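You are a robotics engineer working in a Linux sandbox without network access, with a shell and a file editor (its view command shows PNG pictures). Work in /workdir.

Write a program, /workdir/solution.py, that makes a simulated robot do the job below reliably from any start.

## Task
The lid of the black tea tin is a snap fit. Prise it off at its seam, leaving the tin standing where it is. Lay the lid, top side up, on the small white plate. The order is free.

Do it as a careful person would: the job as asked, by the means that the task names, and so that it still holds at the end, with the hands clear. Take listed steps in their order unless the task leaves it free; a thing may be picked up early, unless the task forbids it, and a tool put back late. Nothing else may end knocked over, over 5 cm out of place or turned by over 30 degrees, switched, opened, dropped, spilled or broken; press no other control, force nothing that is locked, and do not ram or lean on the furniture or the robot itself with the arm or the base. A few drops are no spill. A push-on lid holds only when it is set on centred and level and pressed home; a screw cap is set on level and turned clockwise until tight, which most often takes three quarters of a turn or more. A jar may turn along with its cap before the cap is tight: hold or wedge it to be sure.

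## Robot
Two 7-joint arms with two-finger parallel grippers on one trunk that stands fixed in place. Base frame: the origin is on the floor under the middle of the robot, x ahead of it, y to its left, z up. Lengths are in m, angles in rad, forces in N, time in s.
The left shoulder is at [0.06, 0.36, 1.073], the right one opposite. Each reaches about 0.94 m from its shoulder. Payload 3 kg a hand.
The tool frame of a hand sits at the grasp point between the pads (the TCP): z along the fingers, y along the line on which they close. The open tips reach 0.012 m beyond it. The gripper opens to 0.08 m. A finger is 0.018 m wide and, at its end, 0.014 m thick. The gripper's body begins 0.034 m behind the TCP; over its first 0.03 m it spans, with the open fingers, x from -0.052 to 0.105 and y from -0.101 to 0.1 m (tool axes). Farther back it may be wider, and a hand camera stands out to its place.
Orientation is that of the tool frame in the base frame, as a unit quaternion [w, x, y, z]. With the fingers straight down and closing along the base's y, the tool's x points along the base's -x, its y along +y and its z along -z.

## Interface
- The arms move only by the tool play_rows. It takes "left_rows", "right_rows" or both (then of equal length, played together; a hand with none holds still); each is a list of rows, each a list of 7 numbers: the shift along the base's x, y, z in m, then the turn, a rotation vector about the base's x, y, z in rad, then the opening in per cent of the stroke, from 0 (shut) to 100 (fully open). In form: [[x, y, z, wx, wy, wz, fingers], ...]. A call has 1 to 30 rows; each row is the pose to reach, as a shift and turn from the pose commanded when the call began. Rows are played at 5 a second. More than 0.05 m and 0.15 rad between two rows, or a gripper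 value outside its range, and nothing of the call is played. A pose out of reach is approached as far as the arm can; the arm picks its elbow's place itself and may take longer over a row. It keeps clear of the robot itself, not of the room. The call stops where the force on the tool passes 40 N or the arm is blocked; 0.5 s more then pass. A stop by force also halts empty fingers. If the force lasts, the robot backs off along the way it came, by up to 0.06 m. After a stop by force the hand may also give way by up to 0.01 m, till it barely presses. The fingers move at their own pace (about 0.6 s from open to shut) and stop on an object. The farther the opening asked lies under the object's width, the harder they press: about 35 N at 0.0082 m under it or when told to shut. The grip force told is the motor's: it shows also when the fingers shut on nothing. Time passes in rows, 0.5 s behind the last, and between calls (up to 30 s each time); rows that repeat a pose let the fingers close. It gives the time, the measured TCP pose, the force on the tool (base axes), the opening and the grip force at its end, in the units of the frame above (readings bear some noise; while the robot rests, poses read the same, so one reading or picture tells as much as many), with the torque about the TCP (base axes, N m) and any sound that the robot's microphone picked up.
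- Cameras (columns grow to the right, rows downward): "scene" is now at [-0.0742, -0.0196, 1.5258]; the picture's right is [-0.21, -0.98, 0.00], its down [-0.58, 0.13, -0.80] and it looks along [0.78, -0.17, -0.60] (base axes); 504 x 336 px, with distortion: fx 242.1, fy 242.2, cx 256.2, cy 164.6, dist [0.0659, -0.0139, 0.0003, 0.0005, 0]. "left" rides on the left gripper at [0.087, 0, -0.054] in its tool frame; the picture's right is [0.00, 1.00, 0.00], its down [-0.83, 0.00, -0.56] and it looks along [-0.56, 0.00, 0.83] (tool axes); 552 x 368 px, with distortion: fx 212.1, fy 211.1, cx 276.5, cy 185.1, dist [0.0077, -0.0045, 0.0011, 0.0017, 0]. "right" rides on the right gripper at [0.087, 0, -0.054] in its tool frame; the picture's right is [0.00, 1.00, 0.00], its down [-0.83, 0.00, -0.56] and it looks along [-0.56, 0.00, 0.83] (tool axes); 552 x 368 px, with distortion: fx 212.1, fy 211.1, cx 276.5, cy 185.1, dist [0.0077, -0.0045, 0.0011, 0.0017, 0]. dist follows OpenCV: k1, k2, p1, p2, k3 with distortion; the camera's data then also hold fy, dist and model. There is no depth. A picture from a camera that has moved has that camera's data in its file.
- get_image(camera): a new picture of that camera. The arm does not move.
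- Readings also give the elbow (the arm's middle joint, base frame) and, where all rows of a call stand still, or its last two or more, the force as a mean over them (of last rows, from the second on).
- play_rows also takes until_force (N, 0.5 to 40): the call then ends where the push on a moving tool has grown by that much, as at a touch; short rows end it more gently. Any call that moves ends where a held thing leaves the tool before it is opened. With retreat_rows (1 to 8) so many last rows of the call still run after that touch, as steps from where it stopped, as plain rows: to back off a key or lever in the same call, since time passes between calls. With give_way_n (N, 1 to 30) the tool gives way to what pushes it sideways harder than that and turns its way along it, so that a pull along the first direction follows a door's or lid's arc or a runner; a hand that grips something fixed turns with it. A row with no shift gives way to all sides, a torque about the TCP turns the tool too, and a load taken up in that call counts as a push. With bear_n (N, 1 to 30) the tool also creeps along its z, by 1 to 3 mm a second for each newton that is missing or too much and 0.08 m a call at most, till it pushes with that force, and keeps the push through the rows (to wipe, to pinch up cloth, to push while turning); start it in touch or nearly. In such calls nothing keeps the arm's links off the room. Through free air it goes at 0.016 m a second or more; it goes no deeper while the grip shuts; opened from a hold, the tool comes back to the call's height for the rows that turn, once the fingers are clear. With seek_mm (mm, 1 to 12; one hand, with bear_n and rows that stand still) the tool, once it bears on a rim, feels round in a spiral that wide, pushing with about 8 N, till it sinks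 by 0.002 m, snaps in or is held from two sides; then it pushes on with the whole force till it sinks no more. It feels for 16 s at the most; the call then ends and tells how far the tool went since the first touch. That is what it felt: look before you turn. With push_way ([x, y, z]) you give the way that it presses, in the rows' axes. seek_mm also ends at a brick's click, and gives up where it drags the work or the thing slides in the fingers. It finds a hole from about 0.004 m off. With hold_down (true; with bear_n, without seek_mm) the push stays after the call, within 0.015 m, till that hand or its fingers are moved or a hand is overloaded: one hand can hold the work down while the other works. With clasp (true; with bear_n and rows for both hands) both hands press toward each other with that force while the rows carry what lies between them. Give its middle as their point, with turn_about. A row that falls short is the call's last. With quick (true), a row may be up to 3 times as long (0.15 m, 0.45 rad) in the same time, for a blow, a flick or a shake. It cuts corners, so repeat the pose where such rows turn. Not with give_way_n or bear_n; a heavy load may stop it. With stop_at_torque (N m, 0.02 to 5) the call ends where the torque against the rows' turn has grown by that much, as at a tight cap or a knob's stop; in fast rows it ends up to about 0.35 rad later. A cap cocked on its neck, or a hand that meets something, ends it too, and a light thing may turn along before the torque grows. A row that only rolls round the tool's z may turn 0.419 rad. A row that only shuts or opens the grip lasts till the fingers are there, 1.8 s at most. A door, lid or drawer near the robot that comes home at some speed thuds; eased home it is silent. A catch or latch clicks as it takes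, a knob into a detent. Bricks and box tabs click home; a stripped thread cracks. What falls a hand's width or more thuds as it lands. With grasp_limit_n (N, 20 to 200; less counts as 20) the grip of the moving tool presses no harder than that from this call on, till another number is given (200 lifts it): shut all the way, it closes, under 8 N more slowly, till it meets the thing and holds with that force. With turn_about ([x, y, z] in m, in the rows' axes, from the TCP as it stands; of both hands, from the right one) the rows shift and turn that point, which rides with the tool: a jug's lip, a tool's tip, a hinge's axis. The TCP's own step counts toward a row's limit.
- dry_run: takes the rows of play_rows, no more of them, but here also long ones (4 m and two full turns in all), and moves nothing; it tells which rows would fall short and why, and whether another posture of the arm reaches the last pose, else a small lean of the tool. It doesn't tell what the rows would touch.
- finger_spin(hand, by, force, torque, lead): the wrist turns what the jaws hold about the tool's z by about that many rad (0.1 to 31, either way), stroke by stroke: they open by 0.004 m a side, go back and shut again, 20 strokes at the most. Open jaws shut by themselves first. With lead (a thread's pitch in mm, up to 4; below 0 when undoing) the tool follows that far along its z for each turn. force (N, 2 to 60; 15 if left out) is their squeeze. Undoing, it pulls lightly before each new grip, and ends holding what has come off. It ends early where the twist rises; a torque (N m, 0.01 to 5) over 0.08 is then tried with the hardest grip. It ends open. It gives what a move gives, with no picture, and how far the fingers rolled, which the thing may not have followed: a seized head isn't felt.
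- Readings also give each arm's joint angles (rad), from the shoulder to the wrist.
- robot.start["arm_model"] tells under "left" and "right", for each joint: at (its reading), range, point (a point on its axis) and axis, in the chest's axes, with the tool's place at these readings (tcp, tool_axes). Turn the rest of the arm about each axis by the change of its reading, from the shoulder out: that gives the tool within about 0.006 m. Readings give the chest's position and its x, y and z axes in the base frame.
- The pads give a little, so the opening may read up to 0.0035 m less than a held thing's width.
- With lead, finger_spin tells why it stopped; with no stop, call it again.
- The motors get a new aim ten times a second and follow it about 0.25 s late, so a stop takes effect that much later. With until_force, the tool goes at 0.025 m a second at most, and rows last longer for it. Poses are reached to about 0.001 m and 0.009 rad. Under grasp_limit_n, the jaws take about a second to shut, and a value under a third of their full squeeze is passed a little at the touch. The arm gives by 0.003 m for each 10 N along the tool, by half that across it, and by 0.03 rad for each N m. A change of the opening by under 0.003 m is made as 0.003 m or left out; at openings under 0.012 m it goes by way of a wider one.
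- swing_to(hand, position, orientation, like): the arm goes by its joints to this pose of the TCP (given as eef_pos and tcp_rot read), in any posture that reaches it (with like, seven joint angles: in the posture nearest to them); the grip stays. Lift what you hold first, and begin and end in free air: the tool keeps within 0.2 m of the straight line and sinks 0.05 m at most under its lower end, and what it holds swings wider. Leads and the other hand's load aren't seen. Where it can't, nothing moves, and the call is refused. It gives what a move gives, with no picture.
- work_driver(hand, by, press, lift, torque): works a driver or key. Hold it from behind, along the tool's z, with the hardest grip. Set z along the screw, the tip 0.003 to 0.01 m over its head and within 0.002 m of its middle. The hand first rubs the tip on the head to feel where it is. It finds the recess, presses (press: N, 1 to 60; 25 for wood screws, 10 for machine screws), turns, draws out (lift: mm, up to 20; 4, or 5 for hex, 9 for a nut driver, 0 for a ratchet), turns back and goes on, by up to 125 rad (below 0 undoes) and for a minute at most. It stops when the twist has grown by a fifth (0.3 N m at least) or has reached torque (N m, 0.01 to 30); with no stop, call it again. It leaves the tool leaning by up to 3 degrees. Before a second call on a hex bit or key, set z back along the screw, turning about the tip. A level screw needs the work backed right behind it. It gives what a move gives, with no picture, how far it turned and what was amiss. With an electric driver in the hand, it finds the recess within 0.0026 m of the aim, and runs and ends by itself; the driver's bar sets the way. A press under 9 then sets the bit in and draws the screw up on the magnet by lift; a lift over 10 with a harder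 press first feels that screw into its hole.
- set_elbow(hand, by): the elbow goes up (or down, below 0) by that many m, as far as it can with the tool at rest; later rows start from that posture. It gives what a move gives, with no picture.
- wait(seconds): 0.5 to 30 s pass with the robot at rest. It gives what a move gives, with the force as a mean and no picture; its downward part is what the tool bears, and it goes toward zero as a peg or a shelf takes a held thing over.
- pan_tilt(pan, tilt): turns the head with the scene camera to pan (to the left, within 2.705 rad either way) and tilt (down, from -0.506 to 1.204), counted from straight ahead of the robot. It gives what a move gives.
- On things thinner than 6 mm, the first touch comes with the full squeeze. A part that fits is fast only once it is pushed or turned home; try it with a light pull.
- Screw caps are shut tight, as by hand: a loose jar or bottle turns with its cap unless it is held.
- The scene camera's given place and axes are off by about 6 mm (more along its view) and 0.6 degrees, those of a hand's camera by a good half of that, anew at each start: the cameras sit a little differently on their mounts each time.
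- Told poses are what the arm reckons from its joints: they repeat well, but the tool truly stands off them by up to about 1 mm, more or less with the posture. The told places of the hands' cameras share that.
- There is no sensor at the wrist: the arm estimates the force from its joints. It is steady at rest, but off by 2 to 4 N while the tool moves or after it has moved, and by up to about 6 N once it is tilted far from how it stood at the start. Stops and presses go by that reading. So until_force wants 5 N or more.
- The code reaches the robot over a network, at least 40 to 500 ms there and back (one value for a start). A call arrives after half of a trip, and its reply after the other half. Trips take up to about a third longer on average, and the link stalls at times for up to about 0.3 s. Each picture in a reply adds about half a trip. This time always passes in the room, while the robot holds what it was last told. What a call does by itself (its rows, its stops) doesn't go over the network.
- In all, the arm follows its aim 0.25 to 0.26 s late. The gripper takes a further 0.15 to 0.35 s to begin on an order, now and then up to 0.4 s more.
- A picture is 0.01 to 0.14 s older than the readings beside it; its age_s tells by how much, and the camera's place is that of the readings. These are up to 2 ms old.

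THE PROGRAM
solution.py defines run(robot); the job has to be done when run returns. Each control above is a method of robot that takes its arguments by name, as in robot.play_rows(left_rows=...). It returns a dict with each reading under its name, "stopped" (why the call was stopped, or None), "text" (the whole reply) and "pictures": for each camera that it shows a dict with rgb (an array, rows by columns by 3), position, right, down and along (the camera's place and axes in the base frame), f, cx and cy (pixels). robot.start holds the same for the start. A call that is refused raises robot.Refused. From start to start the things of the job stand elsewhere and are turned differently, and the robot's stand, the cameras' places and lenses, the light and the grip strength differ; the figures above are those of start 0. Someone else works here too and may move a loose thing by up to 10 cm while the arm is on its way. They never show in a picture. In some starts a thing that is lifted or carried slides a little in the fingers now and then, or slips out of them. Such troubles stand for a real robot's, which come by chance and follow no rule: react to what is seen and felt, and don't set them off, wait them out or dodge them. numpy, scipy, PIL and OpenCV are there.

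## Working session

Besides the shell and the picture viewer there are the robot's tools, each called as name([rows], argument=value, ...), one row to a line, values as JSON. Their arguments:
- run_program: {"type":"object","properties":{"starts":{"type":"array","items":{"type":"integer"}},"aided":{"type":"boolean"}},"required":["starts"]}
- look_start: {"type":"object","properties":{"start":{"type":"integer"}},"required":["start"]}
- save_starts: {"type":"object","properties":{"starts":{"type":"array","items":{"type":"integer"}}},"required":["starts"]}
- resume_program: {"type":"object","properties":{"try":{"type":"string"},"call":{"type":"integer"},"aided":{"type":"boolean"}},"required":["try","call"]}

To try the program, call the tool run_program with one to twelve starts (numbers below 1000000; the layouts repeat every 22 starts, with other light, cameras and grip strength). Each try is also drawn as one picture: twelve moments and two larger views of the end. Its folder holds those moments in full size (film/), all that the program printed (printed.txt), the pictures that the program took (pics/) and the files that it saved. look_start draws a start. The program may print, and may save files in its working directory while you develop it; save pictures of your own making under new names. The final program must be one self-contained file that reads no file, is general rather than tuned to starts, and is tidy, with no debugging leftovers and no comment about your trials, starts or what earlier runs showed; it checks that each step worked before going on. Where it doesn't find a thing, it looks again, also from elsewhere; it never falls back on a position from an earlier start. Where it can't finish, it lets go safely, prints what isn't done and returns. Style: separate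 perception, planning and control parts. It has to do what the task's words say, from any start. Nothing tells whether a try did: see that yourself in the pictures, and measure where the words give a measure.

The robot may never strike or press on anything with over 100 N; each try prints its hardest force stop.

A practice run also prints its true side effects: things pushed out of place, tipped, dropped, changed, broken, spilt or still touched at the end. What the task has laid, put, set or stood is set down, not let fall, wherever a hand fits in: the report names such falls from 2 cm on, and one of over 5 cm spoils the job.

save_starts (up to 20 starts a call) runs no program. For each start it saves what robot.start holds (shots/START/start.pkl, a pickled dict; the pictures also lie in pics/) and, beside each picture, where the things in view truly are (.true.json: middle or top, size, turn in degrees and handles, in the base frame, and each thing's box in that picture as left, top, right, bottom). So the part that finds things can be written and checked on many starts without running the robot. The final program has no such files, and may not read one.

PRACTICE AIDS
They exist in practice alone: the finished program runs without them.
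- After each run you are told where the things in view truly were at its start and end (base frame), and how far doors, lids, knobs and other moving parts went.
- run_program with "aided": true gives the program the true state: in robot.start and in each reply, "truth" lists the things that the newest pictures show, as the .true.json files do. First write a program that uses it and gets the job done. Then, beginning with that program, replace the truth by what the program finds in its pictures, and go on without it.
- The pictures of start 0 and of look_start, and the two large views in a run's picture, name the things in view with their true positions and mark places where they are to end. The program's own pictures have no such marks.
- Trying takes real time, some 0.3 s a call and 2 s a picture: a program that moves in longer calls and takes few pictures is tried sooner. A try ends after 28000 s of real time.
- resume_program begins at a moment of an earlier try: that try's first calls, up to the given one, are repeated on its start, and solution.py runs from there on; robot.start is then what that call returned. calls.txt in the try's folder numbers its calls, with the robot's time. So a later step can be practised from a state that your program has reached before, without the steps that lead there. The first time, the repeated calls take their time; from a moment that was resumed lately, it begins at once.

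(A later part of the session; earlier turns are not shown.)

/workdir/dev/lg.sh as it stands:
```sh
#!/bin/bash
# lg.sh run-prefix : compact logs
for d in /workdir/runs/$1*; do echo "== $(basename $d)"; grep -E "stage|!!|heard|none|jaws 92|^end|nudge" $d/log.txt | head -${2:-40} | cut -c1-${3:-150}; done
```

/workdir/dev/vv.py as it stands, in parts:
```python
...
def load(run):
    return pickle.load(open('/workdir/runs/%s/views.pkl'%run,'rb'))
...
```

run_program(starts=[27,0,6,7,8,9,11,12,15,17,20,21], aided=true)

```text
start 27: the program ran to its end; ended at 491 s after 143 calls; force stops 0; side effects: tea tin/cap was dropped, not set down; picture: runs/036_start27/film.png
truly, at the start (base frame, m): tea tin middle [0.727, -0.117, 0.946], turned 135.0 degrees; lid middle [0.727, -0.117, 0.997], turned 135.0 degrees; side plate middle [0.789, 0.239, 0.9], turned -178.0 degrees; table spoon middle [0.706, -0.352, 0.895], turned -90.0 degrees; gas range oven dial middle [0.555, 0.447, 0.803], turned to 0.0 degrees (shut 0.0, open 260.0)
truly, at the end (base frame, m): tea tin middle [0.726, -0.118, 0.946], turned 134.0 degrees; lid middle [0.819, -0.012, 0.899], turned -30.0 degrees; side plate middle [0.789, 0.239, 0.9], turned -178.0 degrees
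truly, parts that move: gas range oven dial turns from 0 (shut) to 260 (open) degrees: 0 at the start, 0 to 0 on the way, 0 at the end; pot cabinet drawer slides from 0 (shut) to 390 (open) mm: 0 at the start, 0 to 0 on the way, 0 at the end
Not done: the lid is not laid on the plate; no hand can take the lid to the plate.
troubles 13

start 0: the program ran to its end; ended at 142 s after 72 calls; force stops 0; side effects: none; picture: runs/036_start0/film.png
truly, at the start (base frame, m): tea tin middle [0.652, -0.298, 0.946], turned -154.0 degrees; lid middle [0.652, -0.298, 0.997], turned -154.0 degrees; side plate middle [0.728, 0.013, 0.9], turned 58.0 degrees; table spoon middle [0.64, -0.402, 0.895], turned -90.0 degrees
truly, at the end (base frame, m): tea tin middle [0.652, -0.298, 0.946], turned -154.0 degrees; lid middle [0.724, 0.015, 0.905], turned -117.0 degrees; side plate middle [0.728, 0.013, 0.9], turned 58.0 degrees
truly, parts that move: pot cabinet drawer slides from 0 (shut) to 390 (open) mm: 0 at the start, 0 to 0 on the way, 0 at the end; gas range oven dial turns from 0 (shut) to 260 (open) degrees: 0 at the start, 0 to 0 on the way, 0 at the end
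troubles 0

start 6: the program ran to its end; ended at 119 s after 70 calls; force stops 0; side effects: none; picture: runs/036_start6/film.png
truly, at the start (base frame, m): tea tin middle [0.81, -0.063, 0.946], turned 23.0 degrees; lid middle [0.81, -0.063, 0.997], turned 23.0 degrees; side plate middle [0.688, 0.249, 0.9], turned 93.0 degrees; table spoon middle [0.802, -0.196, 0.895], turned -90.0 degrees; gas range oven dial middle [0.555, 0.447, 0.803], turned to 0.0 degrees (shut 0.0, open 260.0)
truly, at the end (base frame, m): tea tin middle [0.811, -0.063, 0.946], turned 22.0 degrees; lid middle [0.683, 0.247, 0.905], turned 7.0 degrees; side plate middle [0.688, 0.249, 0.9], turned 93.0 degrees
truly, parts that move: gas range oven dial turns from 0 (shut) to 260 (open) degrees: 0 at the start, 0 to 0 on the way, 0 at the end; pot cabinet drawer slides from 0 (shut) to 390 (open) mm: 0 at the start, 0 to 0 on the way, 0 at the end; gas range front right knob turns from 0 (shut) to 160 (open) degrees: 0 at the start, 0 to 0 on the way, 0 at the end
troubles 0

start 7: the program ran to its end; ended at 125 s after 70 calls; force stops 0; side effects: none; picture: runs/036_start7/film.png
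truly, at the start (base frame, m): tea tin middle [0.748, -0.297, 0.946], turned 162.0 degrees; lid middle [0.748, -0.297, 0.997], turned 162.0 degrees; side plate middle [0.674, 0.063, 0.9], turned -134.0 degrees
truly, at the end (base frame, m): tea tin middle [0.748, -0.296, 0.946], turned 162.0 degrees; lid middle [0.672, 0.058, 0.905], turned -145.0 degrees; side plate middle [0.674, 0.063, 0.9], turned -134.0 degrees
truly, parts that move: pot cabinet drawer slides from 0 (shut) to 390 (open) mm: 0 at the start, 0 to 0 on the way, 0 at the end; gas range oven dial turns from 0 (shut) to 260 (open) degrees: 0 at the start, 0 to 0 on the way, 0 at the end
troubles 0

start 8: the program ran to its end; ended at 132 s after 70 calls; force stops 0; side effects: none; picture: runs/036_start8/film.png
truly, at the start (base frame, m): tea tin middle [0.817, -0.173, 0.946], turned -123.0 degrees; lid middle [0.817, -0.173, 0.997], turned -123.0 degrees; side plate middle [0.944, 0.137, 0.9], turned -72.0 degrees; table spoon middle [0.802, -0.304, 0.895], turned -90.0 degrees
truly, at the end (base frame, m): tea tin middle [0.816, -0.173, 0.946], turned -124.0 degrees; lid middle [0.947, 0.136, 0.905], turned -104.0 degrees; side plate middle [0.944, 0.137, 0.9], turned -72.0 degrees
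truly, parts that move: pot cabinet drawer slides from 0 (shut) to 390 (open) mm: 0 at the start, 0 to 0 on the way, 0 at the end
troubles 0

start 9: the program ran to its end; ended at 135 s after 67 calls; force stops 0; side effects: none; picture: runs/036_start9/film.png
truly, at the start (base frame, m): tea tin middle [0.667, 0.093, 0.946], turned -136.0 degrees; lid middle [0.667, 0.093, 0.997], turned -136.0 degrees; side plate middle [0.954, 0.226, 0.9], turned -79.0 degrees; gas range oven dial middle [0.605, 0.498, 0.803], turned to 0.0 degrees (shut 0.0, open 260.0)
truly, at the end (base frame, m): tea tin middle [0.668, 0.094, 0.946], turned -136.0 degrees; lid middle [0.95, 0.224, 0.905], turned 171.0 degrees; side plate middle [0.954, 0.226, 0.9], turned -79.0 degrees
truly, parts that move: gas range oven dial turns from 0 (shut) to 260 (open) degrees: 0 at the start, 0 to 0 on the way, 0 at the end; pot cabinet drawer slides from 0 (shut) to 390 (open) mm: 0 at the start, 0 to 0 on the way, 0 at the end
troubles 0

start 11: the program ran to its end; ended at 222 s after 108 calls; force stops 0; side effects: none; picture: runs/036_start11/film.png
truly, at the start (base frame, m): tea tin middle [0.723, -0.128, 0.946], turned 149.0 degrees; lid middle [0.723, -0.128, 0.997], turned 149.0 degrees; side plate middle [0.689, 0.185, 0.9], turned -47.0 degrees
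truly, at the end (base frame, m): tea tin middle [0.723, -0.128, 0.946], turned 149.0 degrees; lid middle [0.686, 0.186, 0.905], turned -157.0 degrees; side plate middle [0.689, 0.185, 0.9], turned -47.0 degrees
truly, parts that move: pot cabinet drawer slides from 0 (shut) to 390 (open) mm: 0 at the start, 0 to 0 on the way, 0 at the end; gas range oven dial turns from 0 (shut) to 260 (open) degrees: 0 at the start, 0 to 0 on the way, 0 at the end; gas range front right knob turns from 0 (shut) to 160 (open) degrees: 0 at the start, 0 to 0 on the way, 0 at the end
troubles 1

start 12: the program ran to its end; ended at 154 s after 71 calls; force stops 0; side effects: none; picture: runs/036_start12/film.png
truly, at the start (base frame, m): tea tin middle [0.677, -0.078, 0.946], turned 36.0 degrees; lid middle [0.677, -0.078, 0.997], turned 36.0 degrees; side plate middle [0.948, 0.119, 0.9], turned -134.0 degrees
truly, at the end (base frame, m): tea tin middle [0.678, -0.077, 0.946], turned 35.0 degrees; lid middle [0.941, 0.121, 0.905], turned -15.0 degrees; side plate middle [0.948, 0.119, 0.9], turned -134.0 degrees
truly, parts that move: pot cabinet drawer slides from 0 (shut) to 390 (open) mm: 0 at the start, 0 to 0 on the way, 0 at the end
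troubles 0

start 15: the program ran to its end; ended at 189 s after 101 calls; force stops 0; side effects: none; picture: runs/036_start15/film.png
truly, at the start (base frame, m): tea tin middle [0.804, -0.251, 0.946], turned 137.0 degrees; lid middle [0.804, -0.251, 0.997], turned 137.0 degrees; side plate middle [0.932, 0.117, 0.9], turned -53.0 degrees
truly, at the end (base frame, m): tea tin middle [0.804, -0.252, 0.946], turned 138.0 degrees; lid middle [0.932, 0.114, 0.905], turned 165.0 degrees; side plate middle [0.932, 0.117, 0.9], turned -53.0 degrees
truly, parts that move: pot cabinet drawer slides from 0 (shut) to 390 (open) mm: 0 at the start, 0 to 0 on the way, 0 at the end
troubles 0

start 17: the program ran to its end; ended at 115 s after 64 calls; force stops 0; side effects: none; picture: runs/036_start17/film.png
truly, at the start (base frame, m): tea tin middle [0.624, -0.212, 0.946], turned 108.0 degrees; lid middle [0.624, -0.212, 0.997], turned 108.0 degrees; side plate middle [0.832, -0.054, 0.9], turned -32.0 degrees; table spoon middle [0.802, -0.51, 0.895], turned -90.0 degrees
truly, at the end (base frame, m): tea tin middle [0.625, -0.211, 0.946], turned 107.0 degrees; lid middle [0.833, -0.056, 0.905], turned 112.0 degrees; side plate middle [0.832, -0.054, 0.9], turned -32.0 degrees
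truly, parts that move: pot cabinet drawer slides from 0 (shut) to 390 (open) mm: 0 at the start, 0 to 0 on the way, 0 at the end
troubles 0

start 20: the program ran to its end; ended at 944 s after 571 calls; force stops 0; side effects: tea tin/cap was dropped, not set down; picture: runs/036_start20/film.png
truly, at the start (base frame, m): tea tin middle [0.805, -0.29, 0.946], turned 20.0 degrees; lid middle [0.805, -0.29, 0.997], turned 20.0 degrees; side plate middle [0.937, 0.215, 0.9], turned 50.0 degrees
truly, at the end (base frame, m): tea tin middle [0.804, -0.29, 0.946], turned 21.0 degrees; lid middle [0.736, -0.149, 0.899], turned 20.0 degrees; side plate middle [0.937, 0.215, 0.9], turned 50.0 degrees
truly, parts that move: pot cabinet drawer slides from 0 (shut) to 390 (open) mm: 0 at the start, 0 to 0 on the way, 0 at the end
Not done: the lid is not laid on the plate; the fingers did not get round the lid.
troubles 13

start 21: the program ran to its end; ended at 112 s after 69 calls; force stops 0; side effects: none; picture: runs/036_start21/film.png
truly, at the start (base frame, m): tea tin middle [0.752, -0.17, 0.946], turned 172.0 degrees; lid middle [0.752, -0.17, 0.997], turned 172.0 degrees; side plate middle [0.954, -0.128, 0.9], turned -139.0 degrees
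truly, at the end (base frame, m): tea tin middle [0.752, -0.17, 0.946], turned 172.0 degrees; lid middle [0.924, -0.133, 0.908], turned -166.0 degrees; side plate middle [0.954, -0.128, 0.9], turned -139.0 degrees
truly, parts that move: pot cabinet drawer slides from 0 (shut) to 390 (open) mm: 0 at the start, 0 to 0 on the way, 0 at the end
troubles 0
```

```bash
cd /workdir; dev/lg.sh 036_start27 14 190; dev/lg.sh 036_start20 18 190; dev/lg.sh 036_start11 20 190; python3 - <<'EOF'
import sys; sys.path.insert(0,'dev')
import vv
for r in ('036_start27','036_start20'):
    V=vv.load(r); print([(i,v[0][:3],round(float(v[2][2]),2)) for i,v in enumerate(V[:20])])
EOF
```

```text
== 036_start27
#8 stage right heading 45 pitch 0  t15
  #18 t30 play_rows ['heard: pop'] lid(728 -116 988-1008 y135 t1)
#35 stage left heading -45 pitch 70 0.006 t58
  #49 jaws 92 left o77.0 g19 z1.0198 ez-0.1 ey0.4>0.4 Fz-0.1 lid(726 -118 989-1008 y135 t0)
  #52 jaws 92 left o77.0 g20 z1.0185 ez1.1 ey0.3>0.3 Fz2.6 lid(726 -118 989-1007 y135 t0)
  #55 t94 play_rows ['heard: thud', 'stopped in row 13 (left hand): the held thing left the tool; the commanded pose is now the measured one'] lid(819 -12 890-908 y-30 t180)
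  #55 !! Trouble ('the left hand did not get where it should (stopped in row 13 (left hand): the held thing left the tool; the commanded pose is now the measured one)'
  #65 !! Trouble ('no hand can take the lid to the plate',)
  #72 !! Trouble ('no hand can take the lid to the plate',)
  #79 !! Trouble ('no hand can take the lid to the plate',)
  #86 !! Trouble ('no hand can take the lid to the plate',)
  #93 !! Trouble ('no hand can take the lid to the plate',)
  #100 !! Trouble ('no hand can take the lid to the plate',)
  #107 !! Trouble ('no hand can take the lid to the plate',)
== 036_start20
#8 stage right heading 23 pitch 0  t16
  #19 t34 play_rows ['heard: pop'] lid(805 -290 989-1007 y19 t0)
#36 stage right heading 20 pitch 80 0.006 t64
  #49 jaws 92 right o77.2 g18 z1.0189 ez-0.0 ey-0.5>-0.3 Fz-0.8 lid(804 -290 990-1008 y20 t0)
  #52 jaws 92 right o77.2 g18 z1.0179 ez1.5 ey-0.3>-0.4 Fz2.7 lid(804 -290 989-1007 y20 t0)
  #55 !! Trouble ('the right hand did not get where it should (stopped in row 8 (right hand): the held thing left the tool; the commanded pose is now the measured one)
#65 stage left heading 22 pitch 46 0.006 t119
  #79 jaws 92 left o74.1 g0 z0.9228 ez1.5 ey-0.0>0.0 Fz4.8 lid(744 -135 890-908 y22 t180)
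  #89 jaws 92 left o73.7 g0 z0.9223 ez1.0 ey-0.1>-0.2 Fz5.9 lid(743 -132 890-909 y21 t180)
  #99 jaws 92 left o73.7 g0 z0.9224 ez1.1 ey-0.0>-0.1 Fz4.0 lid(744 -136 890-909 y22 t180)
  #101 !! Trouble ('the fingers did not get round the lid',)
#110 stage left heading 21 pitch 46 0.006 t190
  #124 jaws 92 left o73.7 g0 z0.9228 ez1.5 ey0.9>0.9 Fz6.7 lid(744 -136 890-908 y22 t180)
  #134 jaws 92 left o74.1 g0 z0.9227 ez1.4 ey-0.2>-0.4 Fz5.8 lid(744 -136 890-908 y22 t180)
  #144 jaws 92 left o74.1 g0 z0.9224 ez1.1 ey0.2>-0.3 Fz6.1 lid(745 -138 890-908 y22 t180)
  #146 !! Trouble ('the fingers did not get round the lid',)
#155 stage left heading 21 pitch 46 0.006 t262
  #169 jaws 92 left o74.1 g0 z0.9226 ez1.3 ey0.5>0.5 Fz5.0 lid(745 -138 890-908 y22 t180)
== 036_start11
#8 stage right heading 60 pitch 0  t17
  #19 t35 play_rows ['heard: pop'] lid(723 -128 988-1007 y149 t1)
#36 stage left heading -30 pitch 70 0.006 t66
  #46 jaws 92 left o76.8 g26 z1.0199 ez0.0 ey0.3>0.1 Fz0.5 lid(723 -128 989-1007 y149 t0)
  #49 jaws 92 left o76.8 g27 z1.0189 ez1.5 ey0.3>0.2 Fz5.3 lid(723 -128 989-1007 y149 t0)
  #52 !! Trouble ('the left hand did not get where it should (stopped in row 19 (left hand): the held thing left the tool; the commanded pose is now the measured one)'
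#61 stage left heading 4 pitch 0  t119
#75 stage left heading -111 pitch 55 0.006 t158
  #88 jaws 92 left o76.8 g22 z0.9223 ez0.9 ey0.1>0.1 Fz-1.2 lid(691 39 890-908 y161 t0)
  #91 jaws 92 left o76.8 g23 z0.9201 ez1.2 ey0.5>0.3 Fz1.0 lid(691 39 890-908 y161 t0)
end lid(686 186 896-914 y-157 t0) tea(723 -128 890-1003 y149 t0)
[(0, 'sid', 1.27), (1, 'lid', 1.28), (2, 'lid', 1.29), (3, 'lid', 1.14), (4, 'lid', 1.06), (5, 'sid', 1.27), (6, 'lid', 1.28), (7, 'lid', 1.28), (8, 'lid', 1.15), (9, 'lid', 1.11), (10, 'sid', 1.27), (11, 'lid', 1.28), (12, 'sid', 1.27), (13, 'lid', 1.28), (14, 'sid', 1.27), (15, 'lid', 1.28), (16, 'sid', 1.27), (17, 'lid', 1.28), (18, 'sid', 1.27), (19, 'lid', 1.28)]
[(0, 'sid', 1.27), (1, 'lid', 1.28), (2, 'lid', 1.29), (3, 'lid', 1.14), (4, 'lid', 1.06), (5, 'sid', 1.27), (6, 'lid', 1.28), (7, 'lid', 1.27), (8, 'lid', 1.14), (9, 'lid', 1.1), (10, 'sid', 1.27), (11, 'lid', 1.28), (12, 'lid', 1.3), (13, 'lid', 1.07), (14, 'lid', 1.03), (15, 'lid', 1.03), (16, 'lid', 1.03), (17, 'sid', 1.28), (18, 'lid', 1.28), (19, 'lid', 1.3)]
```

```bash
cd /workdir; python3 dev/t5.py 036_start20:11 036_start20:12 036_start20:13 036_start20:14 036_start27:11 036_start11:11; python3 -c "
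import sys; sys.path.insert(0,'dev')
import kin,numpy as np
s=kin.load(0); print(np.array(s['arm_model']['left']['range']).T)"
```

```text
036_start20:11 [ 0.746 -0.139  0.908] [ 0.744 -0.135  0.908] [ 0.49 -0.14  1.28]
0.999256591796875
036_start20:12 [ 0.742 -0.135  0.908] [ 0.744 -0.135  0.908] [ 0.67 -0.16  1.3 ]
0.9295774647887324
036_start20:13 [ 0.745 -0.133  0.908] [ 0.744 -0.135  0.908] [ 0.76 -0.13  1.07]
0.8891042868296305
036_start20:14 [ 0.745 -0.134  0.908] [ 0.744 -0.135  0.908] [ 0.76 -0.13  1.03]
0.8143272399902344
036_start27:11 [ 0.824 -0.025  0.908] [ 0.819 -0.012  0.908] [ 0.54 -0.03  1.28]
0.9505007934570312
036_start11:11 [0.689 0.074 0.908] [0.695 0.062 0.934] [0.43 0.08 1.28]
0.559092903137207
[[-2.86234 -1.72788 -2.86234  0.10472 -2.86234 -0.57596 -3.64774]
 [ 2.86234  1.72788  2.86234  3.03687  2.86234  3.12414  2.07694]]
```

View /workdir/pics/vv.png

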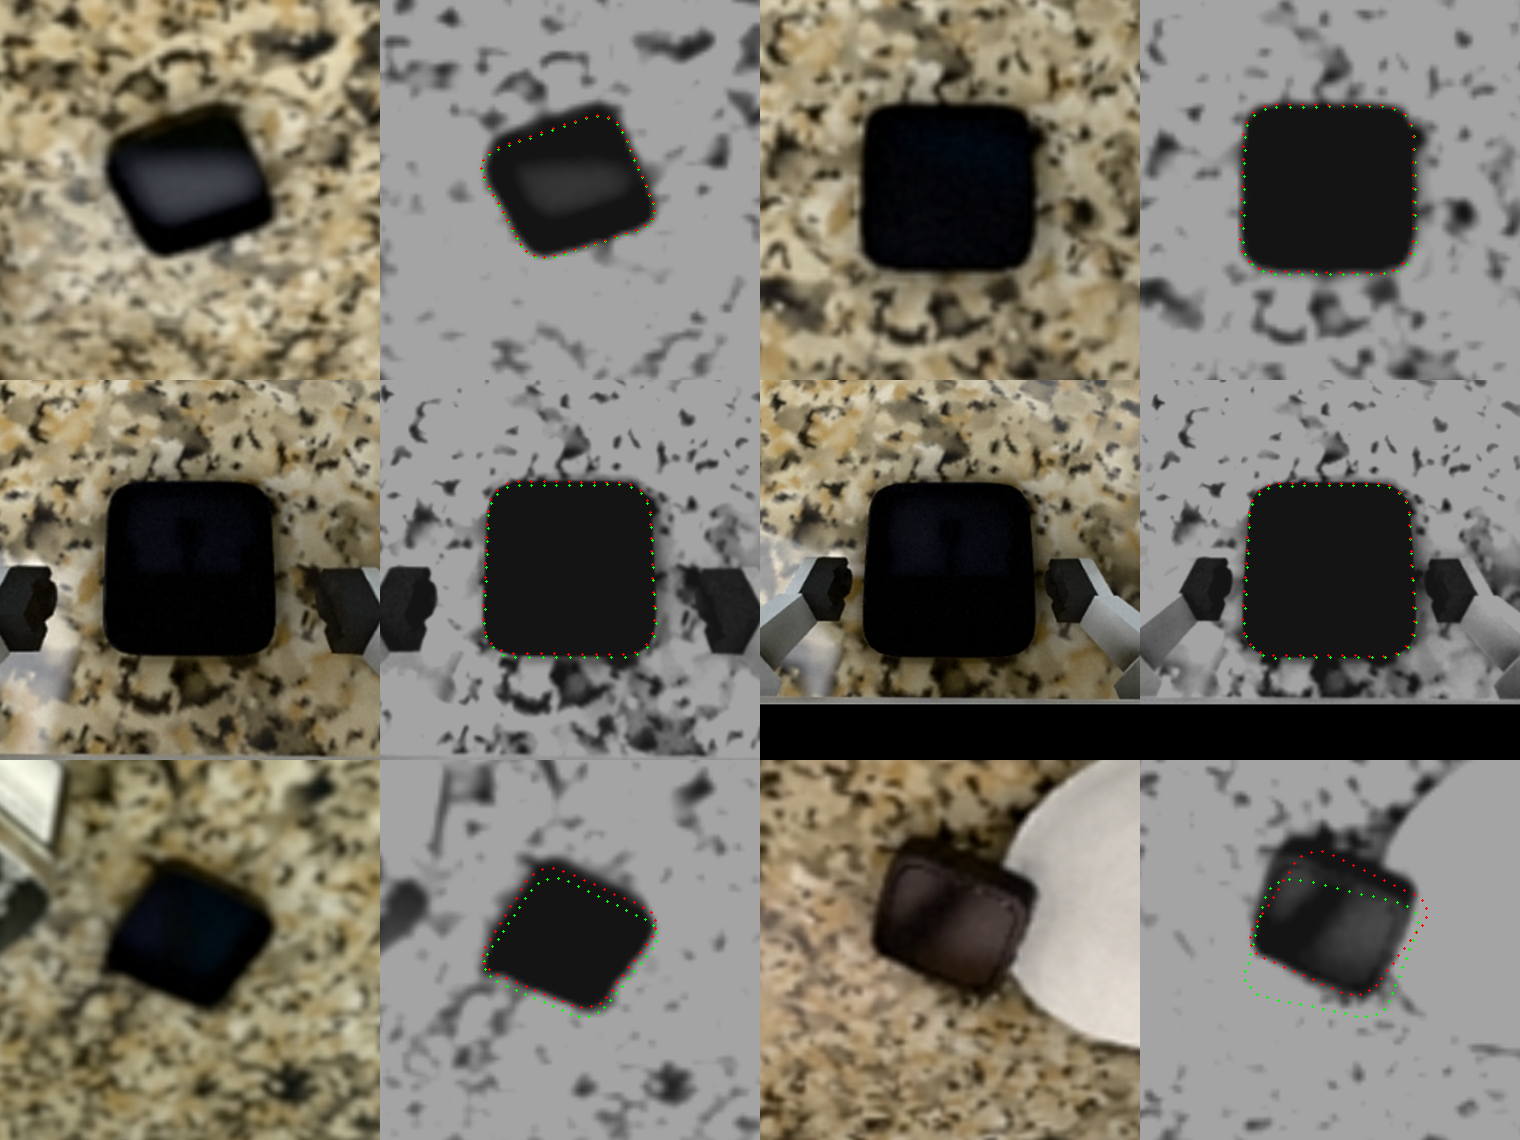

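```bash
cd /workdir; wc -l dev/parts/*.py; cat dev/build.sh; cat dev/parts/a_head.py; cat dev/parts/b_perception.py
```

```text
   76 dev/parts/a_head.py
  249 dev/parts/b_perception.py
  353 dev/parts/c_planning.py
  395 dev/parts/d_control.py
   53 dev/parts/z_debug.py
 1126 total
#!/bin/bash
# build.sh [verbosity]  (no argument: the clean program)
cd /workdir/dev/parts
cat a_head.py b_perception.py c_planning.py d_control.py > /workdir/dev/percep.py
cp /workdir/dev/percep.py /workdir/solution.py
if [ -n "$1" ]; then sed "s/^VERB=1/VERB=$1/" z_debug.py >> /workdir/solution.py; fi
python3 -m py_compile /workdir/solution.py
"""Prise the snap lid off the tea tin and lay it, top side up, on the plate.

One hand grips the tin just under the lid's rim and pitches: its pads hold the
tin down while the fingers' edges lever the rim up. The loose lid is wider than
the jaws open, so it is taken by its slightly narrower top and set down by
touch. Where no one hand reaches both tin and plate, the lid changes hands on
the counter. Lengths are in m, angles in rad, all in the base frame.
"""
import re
from collections import namedtuple
from itertools import chain

import cv2
import numpy as np
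from scipy.ndimage import gaussian_filter, map_coordinates, maximum_filter1d
from scipy.optimize import least_squares
from scipy.spatial.transform import Rotation

# The workplace and the things.
COUNTER = 0.89
WORK_MIDDLE, WORK_HALF = np.array([0.84, -0.04, 0.0]), (0.28, 0.45)
NEAR = (0.07, 0.07)             # how far round a rough place a thing is sought
SEAM = COUNTER + 0.098          # underside of the rim of the shut lid
LID_HEIGHT = 0.0184
LID_STEP = 0.003                # height of the lid's narrower top
LID_GRIP = 0.0768               # opening of the jaws on that top
LID_HALF, LID_CORNER = 0.0378, 0.014
BEAD = 0.001                    # a loose lid rests this much higher on the tin
TIN_GRIP = 0.0733
PLATE_RADIUS, PLATE_RIM = 0.099, COUNTER + 0.019
PLATE_FLAT, PLATE_WELL = 0.064, COUNTER + 0.006     # radius and height of its flat middle

# The gripper, in its tool frame.
TIP, FINGER_HALF = 0.0122, 0.00875
PAD_CORNER = np.array([FINGER_HALF, 0.0094, -0.004])    # y from the pad's face

UP = np.array([0.0, 0.0, 1.0])
SIDES = {"left": 1, "right": -1}

Pose = namedtuple("Pose", "position rotation")
Found = namedtuple("Found", "centre yaw")


class Trouble(Exception):
    """A step cannot be finished."""


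def unit(vector):
    return np.asarray(vector, float) / np.linalg.norm(vector)


def flat(point):
    return np.array([point[0], point[1], 0.0])


def bearing(vector):
    return np.arctan2(vector[1], vector[0])


def direction(heading):
    return np.array([np.cos(heading), np.sin(heading), 0.0])


def wrap(angle, period=2 * np.pi):
    return (angle + period / 2) % period - period / 2


def turn(vector):
    return Rotation.from_rotvec(vector).as_matrix()


def tool_pose(reply, side):
    w, x, y, z = reply[side + "_tcp_rot"]
    return Pose(np.array(reply[side + "_eef_pos"], float),
                Rotation.from_quat([x, y, z, w]).as_matrix())


# ---------------------------------------------------------------- perception

class View:
    """A picture with its camera, which stands where it is told to or at a given pose."""

    def __init__(self, picture, camera=None):
        self.picture = picture
        self.rgb = np.asarray(picture["rgb"], np.float32)
        self.position, self.axes = camera or Pose(
            np.array(picture["position"], float),
            np.array([picture[k] for k in ("right", "down", "along")], float).T)
        self.free = np.ones(self.rgb.shape[:2], np.float32)

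    def project(self, points):
        """Pixels of points; those far outside the lens's field are put off the picture."""
        p = self.picture
        local = (points - self.position) @ self.axes
        depth = np.maximum(local[..., 2], 1e-4)
        x, y = local[..., 0] / depth, local[..., 1] / depth
        outside = x * x + y * y > 3.5
        r2 = np.minimum(x * x + y * y, 3.5)
        k1, k2, p1, p2, k3 = p.get("dist", (0,) * 5)
        gain = 1 + r2 * (k1 + r2 * (k2 + r2 * k3))
        u = x * gain + ~outside * (2 * p1 * x * y + p2 * (r2 + 2 * x * x))
        v = y * gain + ~outside * (2 * p2 * x * y + p1 * (r2 + 2 * y * y))
        pixels = np.stack([p["cx"] + p["f"] * u, p["cy"] + p.get("fy", p["f"]) * v], -1)
        return np.clip(pixels, -1e4, 1e4)

    def sample(self, image, points):
        """Values of an image at points of the room, and whether these are in view."""
        pixels = self.project(points)
        where = [pixels[..., 1], pixels[..., 0]]
        return (map_coordinates(image, where, order=1),
                map_coordinates(self.free, where, order=1) > 0.99)

    def hide(self, corners):
        """Leave out the pixels that a convex body covers."""
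        cv2.fillConvexPoly(self.free, cv2.convexHull(self.project(corners).astype(np.int32)), 0)

    def hide_fingers(self, tool, opening):
        for sign in (-1, 1):
            corners = [(x, sign * (opening / 2 + y), z)
                       for x in (-0.011, 0.011)
                       for y, z in ((-0.001, 0.014), (0.017, 0.014), (-0.001, -0.007),
                                    (0.006, -0.034), (0.034, -0.034))]
            self.hide(tool.position + np.array(corners) @ tool.rotation.T)

    def hide_box(self, centre, yaw, half, bottom, top):
        self.hide(np.array([flat(centre) + np.sqrt(2) * half * direction(yaw + np.pi / 4 * k) + z * UP
                            for k in (1, 3, 5, 7) for z in (bottom, top)]))

    def pixel_size(self, point):
        return np.linalg.norm(point - self.position) / self.picture["f"]


def calibrate_mount(picture, tool, opening):
    """A hand camera's pose in the tool frame, from where it sees the corner between
    the dark pad and the white back of each finger."""
    view = View(picture)
    shade = gaussian_filter(np.sqrt(view.rgb.mean(2)), 0.8)
    shifts = np.stack(np.meshgrid(*[np.arange(-26, 26, 0.25)] * 2), -1).reshape(-1, 2)
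    along = np.linspace(0.15, 0.8, 8)[:, None]
    corners, seen = [], []
    for sign in (-1, 1):
        corner = (PAD_CORNER + [0, opening / 2, 0]) * [1, sign, 1]
        border = np.vstack([corner + along * [0, 0, 0.016], corner + along * [-0.0175, 0, 0]])
        pixels = view.project(tool.position + border @ tool.rotation.T)
        u, v = (pixels[:, None] + shifts).transpose(2, 0, 1)
        step = (map_coordinates(shade, [v, u + sign], order=1)
                - map_coordinates(shade, [v, u - sign], order=1))
        corners.append(tool.position + tool.rotation @ corner)
        seen.append(view.project(corners[-1]) + shifts[np.sqrt(step.clip(0)).sum(0).argmax()])

    def camera(errors):
        return Pose(view.position + 0.003 * errors[:3], turn(0.004 * errors[3:]) @ view.axes)

    def misfit(errors):
        return np.r_[(View(picture, camera(errors)).project(np.array(corners)) - seen).ravel() / 0.3, errors]

    best = camera(least_squares(misfit, np.zeros(6)).x)
    return Pose(tool.rotation.T @ (best.position - tool.position), tool.rotation.T @ best.rotation)


def plan_view(view, image, middle, half, height, step):
    """An image seen from straight above, at a given height: points, values, visibility."""
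    xs, ys = (m + np.arange(-h, h + step / 2, step) for m, h in zip(middle, half))
    points = np.stack(np.meshgrid(xs, ys, [height], indexing="ij"), -1)[:, :, 0]
    return (points, *view.sample(image, points))


def masked_mean(values, visible, kernel, share):
    """Mean under a sliding kernel; NaN where less than `share` of it is in view."""
    kernel = (kernel / kernel.sum()).astype(np.float32)
    total, weight = (cv2.filter2D(a.astype(np.float32), -1, kernel, borderType=cv2.BORDER_CONSTANT)
                     for a in (values * visible, visible))
    return np.where(weight > share, total / np.maximum(weight, share), np.nan)


def kernel_offsets(reach, step):
    ticks = np.arange(-round(reach / step), round(reach / step) + 1) * step
    return np.stack(np.meshgrid(ticks, ticks, indexing="ij"), -1)


def edge_offsets(view, image, points, normals, reach):
    """Along each normal, how far off the image rises most, and by how much."""
    gap = max(0.0006, view.pixel_size(points.mean(0)))
    offsets = np.linspace(-reach, reach, 61)
    line = points[:, None] + offsets[:, None] * normals[:, None]
    inner, inner_seen = view.sample(image, line - gap * normals[:, None])
    outer, outer_seen = view.sample(image, line + gap * normals[:, None])
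    rise = (outer - inner) * (inner_seen & outer_seen).all(1, keepdims=True)
    return offsets[rise.argmax(1)], rise.max(1), (inner_seen & outer_seen).all(1)


def robust_solve(matrix, values, scale):
    """Least squares that disregards values lying well over `scale` off the fit."""
    solution = np.zeros(matrix.shape[1])
    for width in scale * np.array([8, 4, 2, 1, 1, 1]):
        weight = 1 / (1 + ((matrix @ solution - values) / width) ** 2)
        solution = np.linalg.solve((matrix.T * weight ** 2) @ matrix + 1e-6 * np.eye(len(solution)),
                                   (matrix.T * weight ** 2) @ values)
    return solution, np.abs(matrix @ solution - values) < 1.5 * scale


def lid_outline(lid):
    """Points round the top edge of a lid, and their outward normals."""
    straight = LID_HALF - LID_CORNER
    side = [([LID_HALF, t, 0], [1, 0, 0]) for t in np.linspace(-straight, straight, 17)]
    side += [([straight, straight, 0] + LID_CORNER * direction(a), direction(a))
             for a in np.linspace(0, np.pi / 2, 9)[1:-1]]
    points, normals = (np.vstack([np.array(part) @ turn((lid.yaw + k * np.pi / 2) * UP).T for k in range(4)])
                       for part in zip(*side))
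    return lid.centre + points, normals


def counter_relative(view):
    """The picture's three colours as shares of the counter's own."""
    rgb = gaussian_filter(view.rgb, (0.6, 0.6, 0))
    points, _, visible = plan_view(view, view.free, WORK_MIDDLE, (0.22, 0.4), COUNTER, 0.005)
    u, v = np.round(view.project(points[visible])).astype(int).T
    counter = np.median(rgb[v, u] if len(u) > 50 else rgb.reshape(-1, 3), axis=0)
    return (rgb / counter).transpose(2, 0, 1)


def lid_shade(view):
    """High on the counter and low on the lid, whose black has a bluish sheen at
    some angles. Strong blue, like that of the tiles, counts as light."""
    red, green, blue = counter_relative(view)
    return (green - (blue - green).clip(0) + 4 * (green - red - 0.12).clip(0)).clip(0.1, 0.82)


def peaks(scores, points, middle, half, least):
    """The best few places of a score map within `half` of `middle`, best first."""
    scores = np.where((np.abs(points - middle)[..., :2] > half).any(-1), -1, np.nan_to_num(scores, nan=-1))
    places = []
    while scores.max() > least and len(places) < 3:
        places.append(points[np.unravel_index(scores.argmax(), scores.shape)])
        scores[np.linalg.norm(points - places[-1], axis=-1) < 0.06] = -1
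    return places


def spot_lid(view, top, middle, half):
    """Places where a dark patch of the lid's size stands out, its top at a given height."""
    step = 0.003
    points, shade, visible = plan_view(view, lid_shade(view), middle, np.add(half, 0.06), top, step)
    offsets = kernel_offsets(0.06, step)
    radius = np.linalg.norm(offsets, axis=-1)
    behind = (offsets * (offsets + (middle - view.position)[:2])).sum(-1) > 0
    scores = (masked_mean(shade, visible, (radius > 0.044) & (radius < 0.056) & behind, 0.4)
              - masked_mean(shade, visible, radius < 0.038, 0.7))
    return peaks(scores, points, middle, half, 0.22)


def fit_lid(view, shade, lid):
    """Fit the lid's outline where it borders on the background. Gives the share
    of that outline which the picture bears out, and the lid."""
    pixel = view.pixel_size(lid.centre)
    for reach in (0.012, 0.008, 0.005, 0.003, 0.003):
        points, normals = lid_outline(lid)
        offset, rise, seen = edge_offsets(view, shade, points, normals, max(reach, 2 * pixel))
        seen &= ((points - view.position) * normals).sum(1) > -0.002
        used = seen & (rise > 0.08)
        if used.sum() < 25:
            return 0.0, lid
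        lever = np.cross(points - lid.centre, normals)[:, 2] / LID_HALF
        matrix = np.column_stack([normals[:, :2], lever, np.ones(len(points))])[used]
        keep_size = [0, 0, 0, 2.0]
        change, agree = robust_solve(np.vstack([matrix, keep_size]), np.r_[offset[used], 0], 0.0003 + 0.4 * pixel)
        lid = Found(lid.centre + [change[0], change[1], 0], lid.yaw + change[2] / LID_HALF)
    if abs(change[3]) > 0.002 + pixel:
        return 0.0, lid
    return (agree[:-1] * (rise[used] / 0.27).clip(0, 1)).sum() / seen.sum(), lid


def find_lid(view, top, middle, half):
    """The lid with its top at the given height, within `half` of `middle`, or None."""
    shade = lid_shade(view)
    for spot in spot_lid(view, top, middle, half):
        fits = [fit_lid(view, shade, Found(spot, yaw)) for yaw in np.arange(0, np.pi / 2, np.pi / 12)]
        share, lid = max(fits, key=lambda fit: fit[0])
        if share > 0.5:
            return lid
    return None


def whiteness(view):
    """High on the plate: the blue that the yellowish counter lacks, without the tiles' blue."""
    red, _, blue = counter_relative(view)
    return np.log(np.minimum(blue, 1.6 * red).clip(0.5, 3.5))


def spot_plate(view, middle, half):
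    """Places where a white disc of the plate's size stands out."""
    step = 0.005
    points, white, visible = plan_view(view, whiteness(view), middle, np.add(half, 0.13), PLATE_RIM, step)
    beyond = np.linalg.norm(kernel_offsets(0.125, step), axis=-1) - PLATE_RADIUS
    scores = (masked_mean(white, visible, (beyond > -0.03) & (beyond < -0.003), 0.3)
              - masked_mean(white, visible, (beyond > 0.003) & (beyond < 0.025), 0.25))
    return peaks(scores, points, middle, half, 0.15)


def fit_plate(view, white, centre):
    """Fit the plate's rim. Gives the share of it which the picture bears out, and the plate."""
    normals = np.array([direction(a) for a in np.arange(0, 2 * np.pi, np.pi / 60)])
    pixel = view.pixel_size(centre)
    for reach in (0.02, 0.01, 0.006):
        offset, fall, seen = edge_offsets(view, -white, centre + PLATE_RADIUS * normals, normals,
                                          max(reach, 2 * pixel))
        used = seen & (fall > 0.08)
        if used.sum() < 25:
            return 0.0, None
        matrix = np.column_stack([normals[:, :2], np.ones(len(normals))])[used]
        keep_size = [0, 0, 2.0]
        change, agree = robust_solve(np.vstack([matrix, keep_size]), np.r_[offset[used], 0], 0.001 + 0.5 * pixel)
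        centre = centre + [change[0], change[1], 0]
    if abs(change[2]) > 0.005 + pixel:
        return 0.0, None
    return agree[:-1].sum() / seen.sum(), Found(centre, 0.0)


def find_plate(view, middle, half):
    """The plate, within `half` of `middle`, or None."""
    white = whiteness(view)
    for spot in spot_plate(view, middle, half):
        share, plate = fit_plate(view, white, spot)
        if share > 0.6:
            return plate
    return None
```

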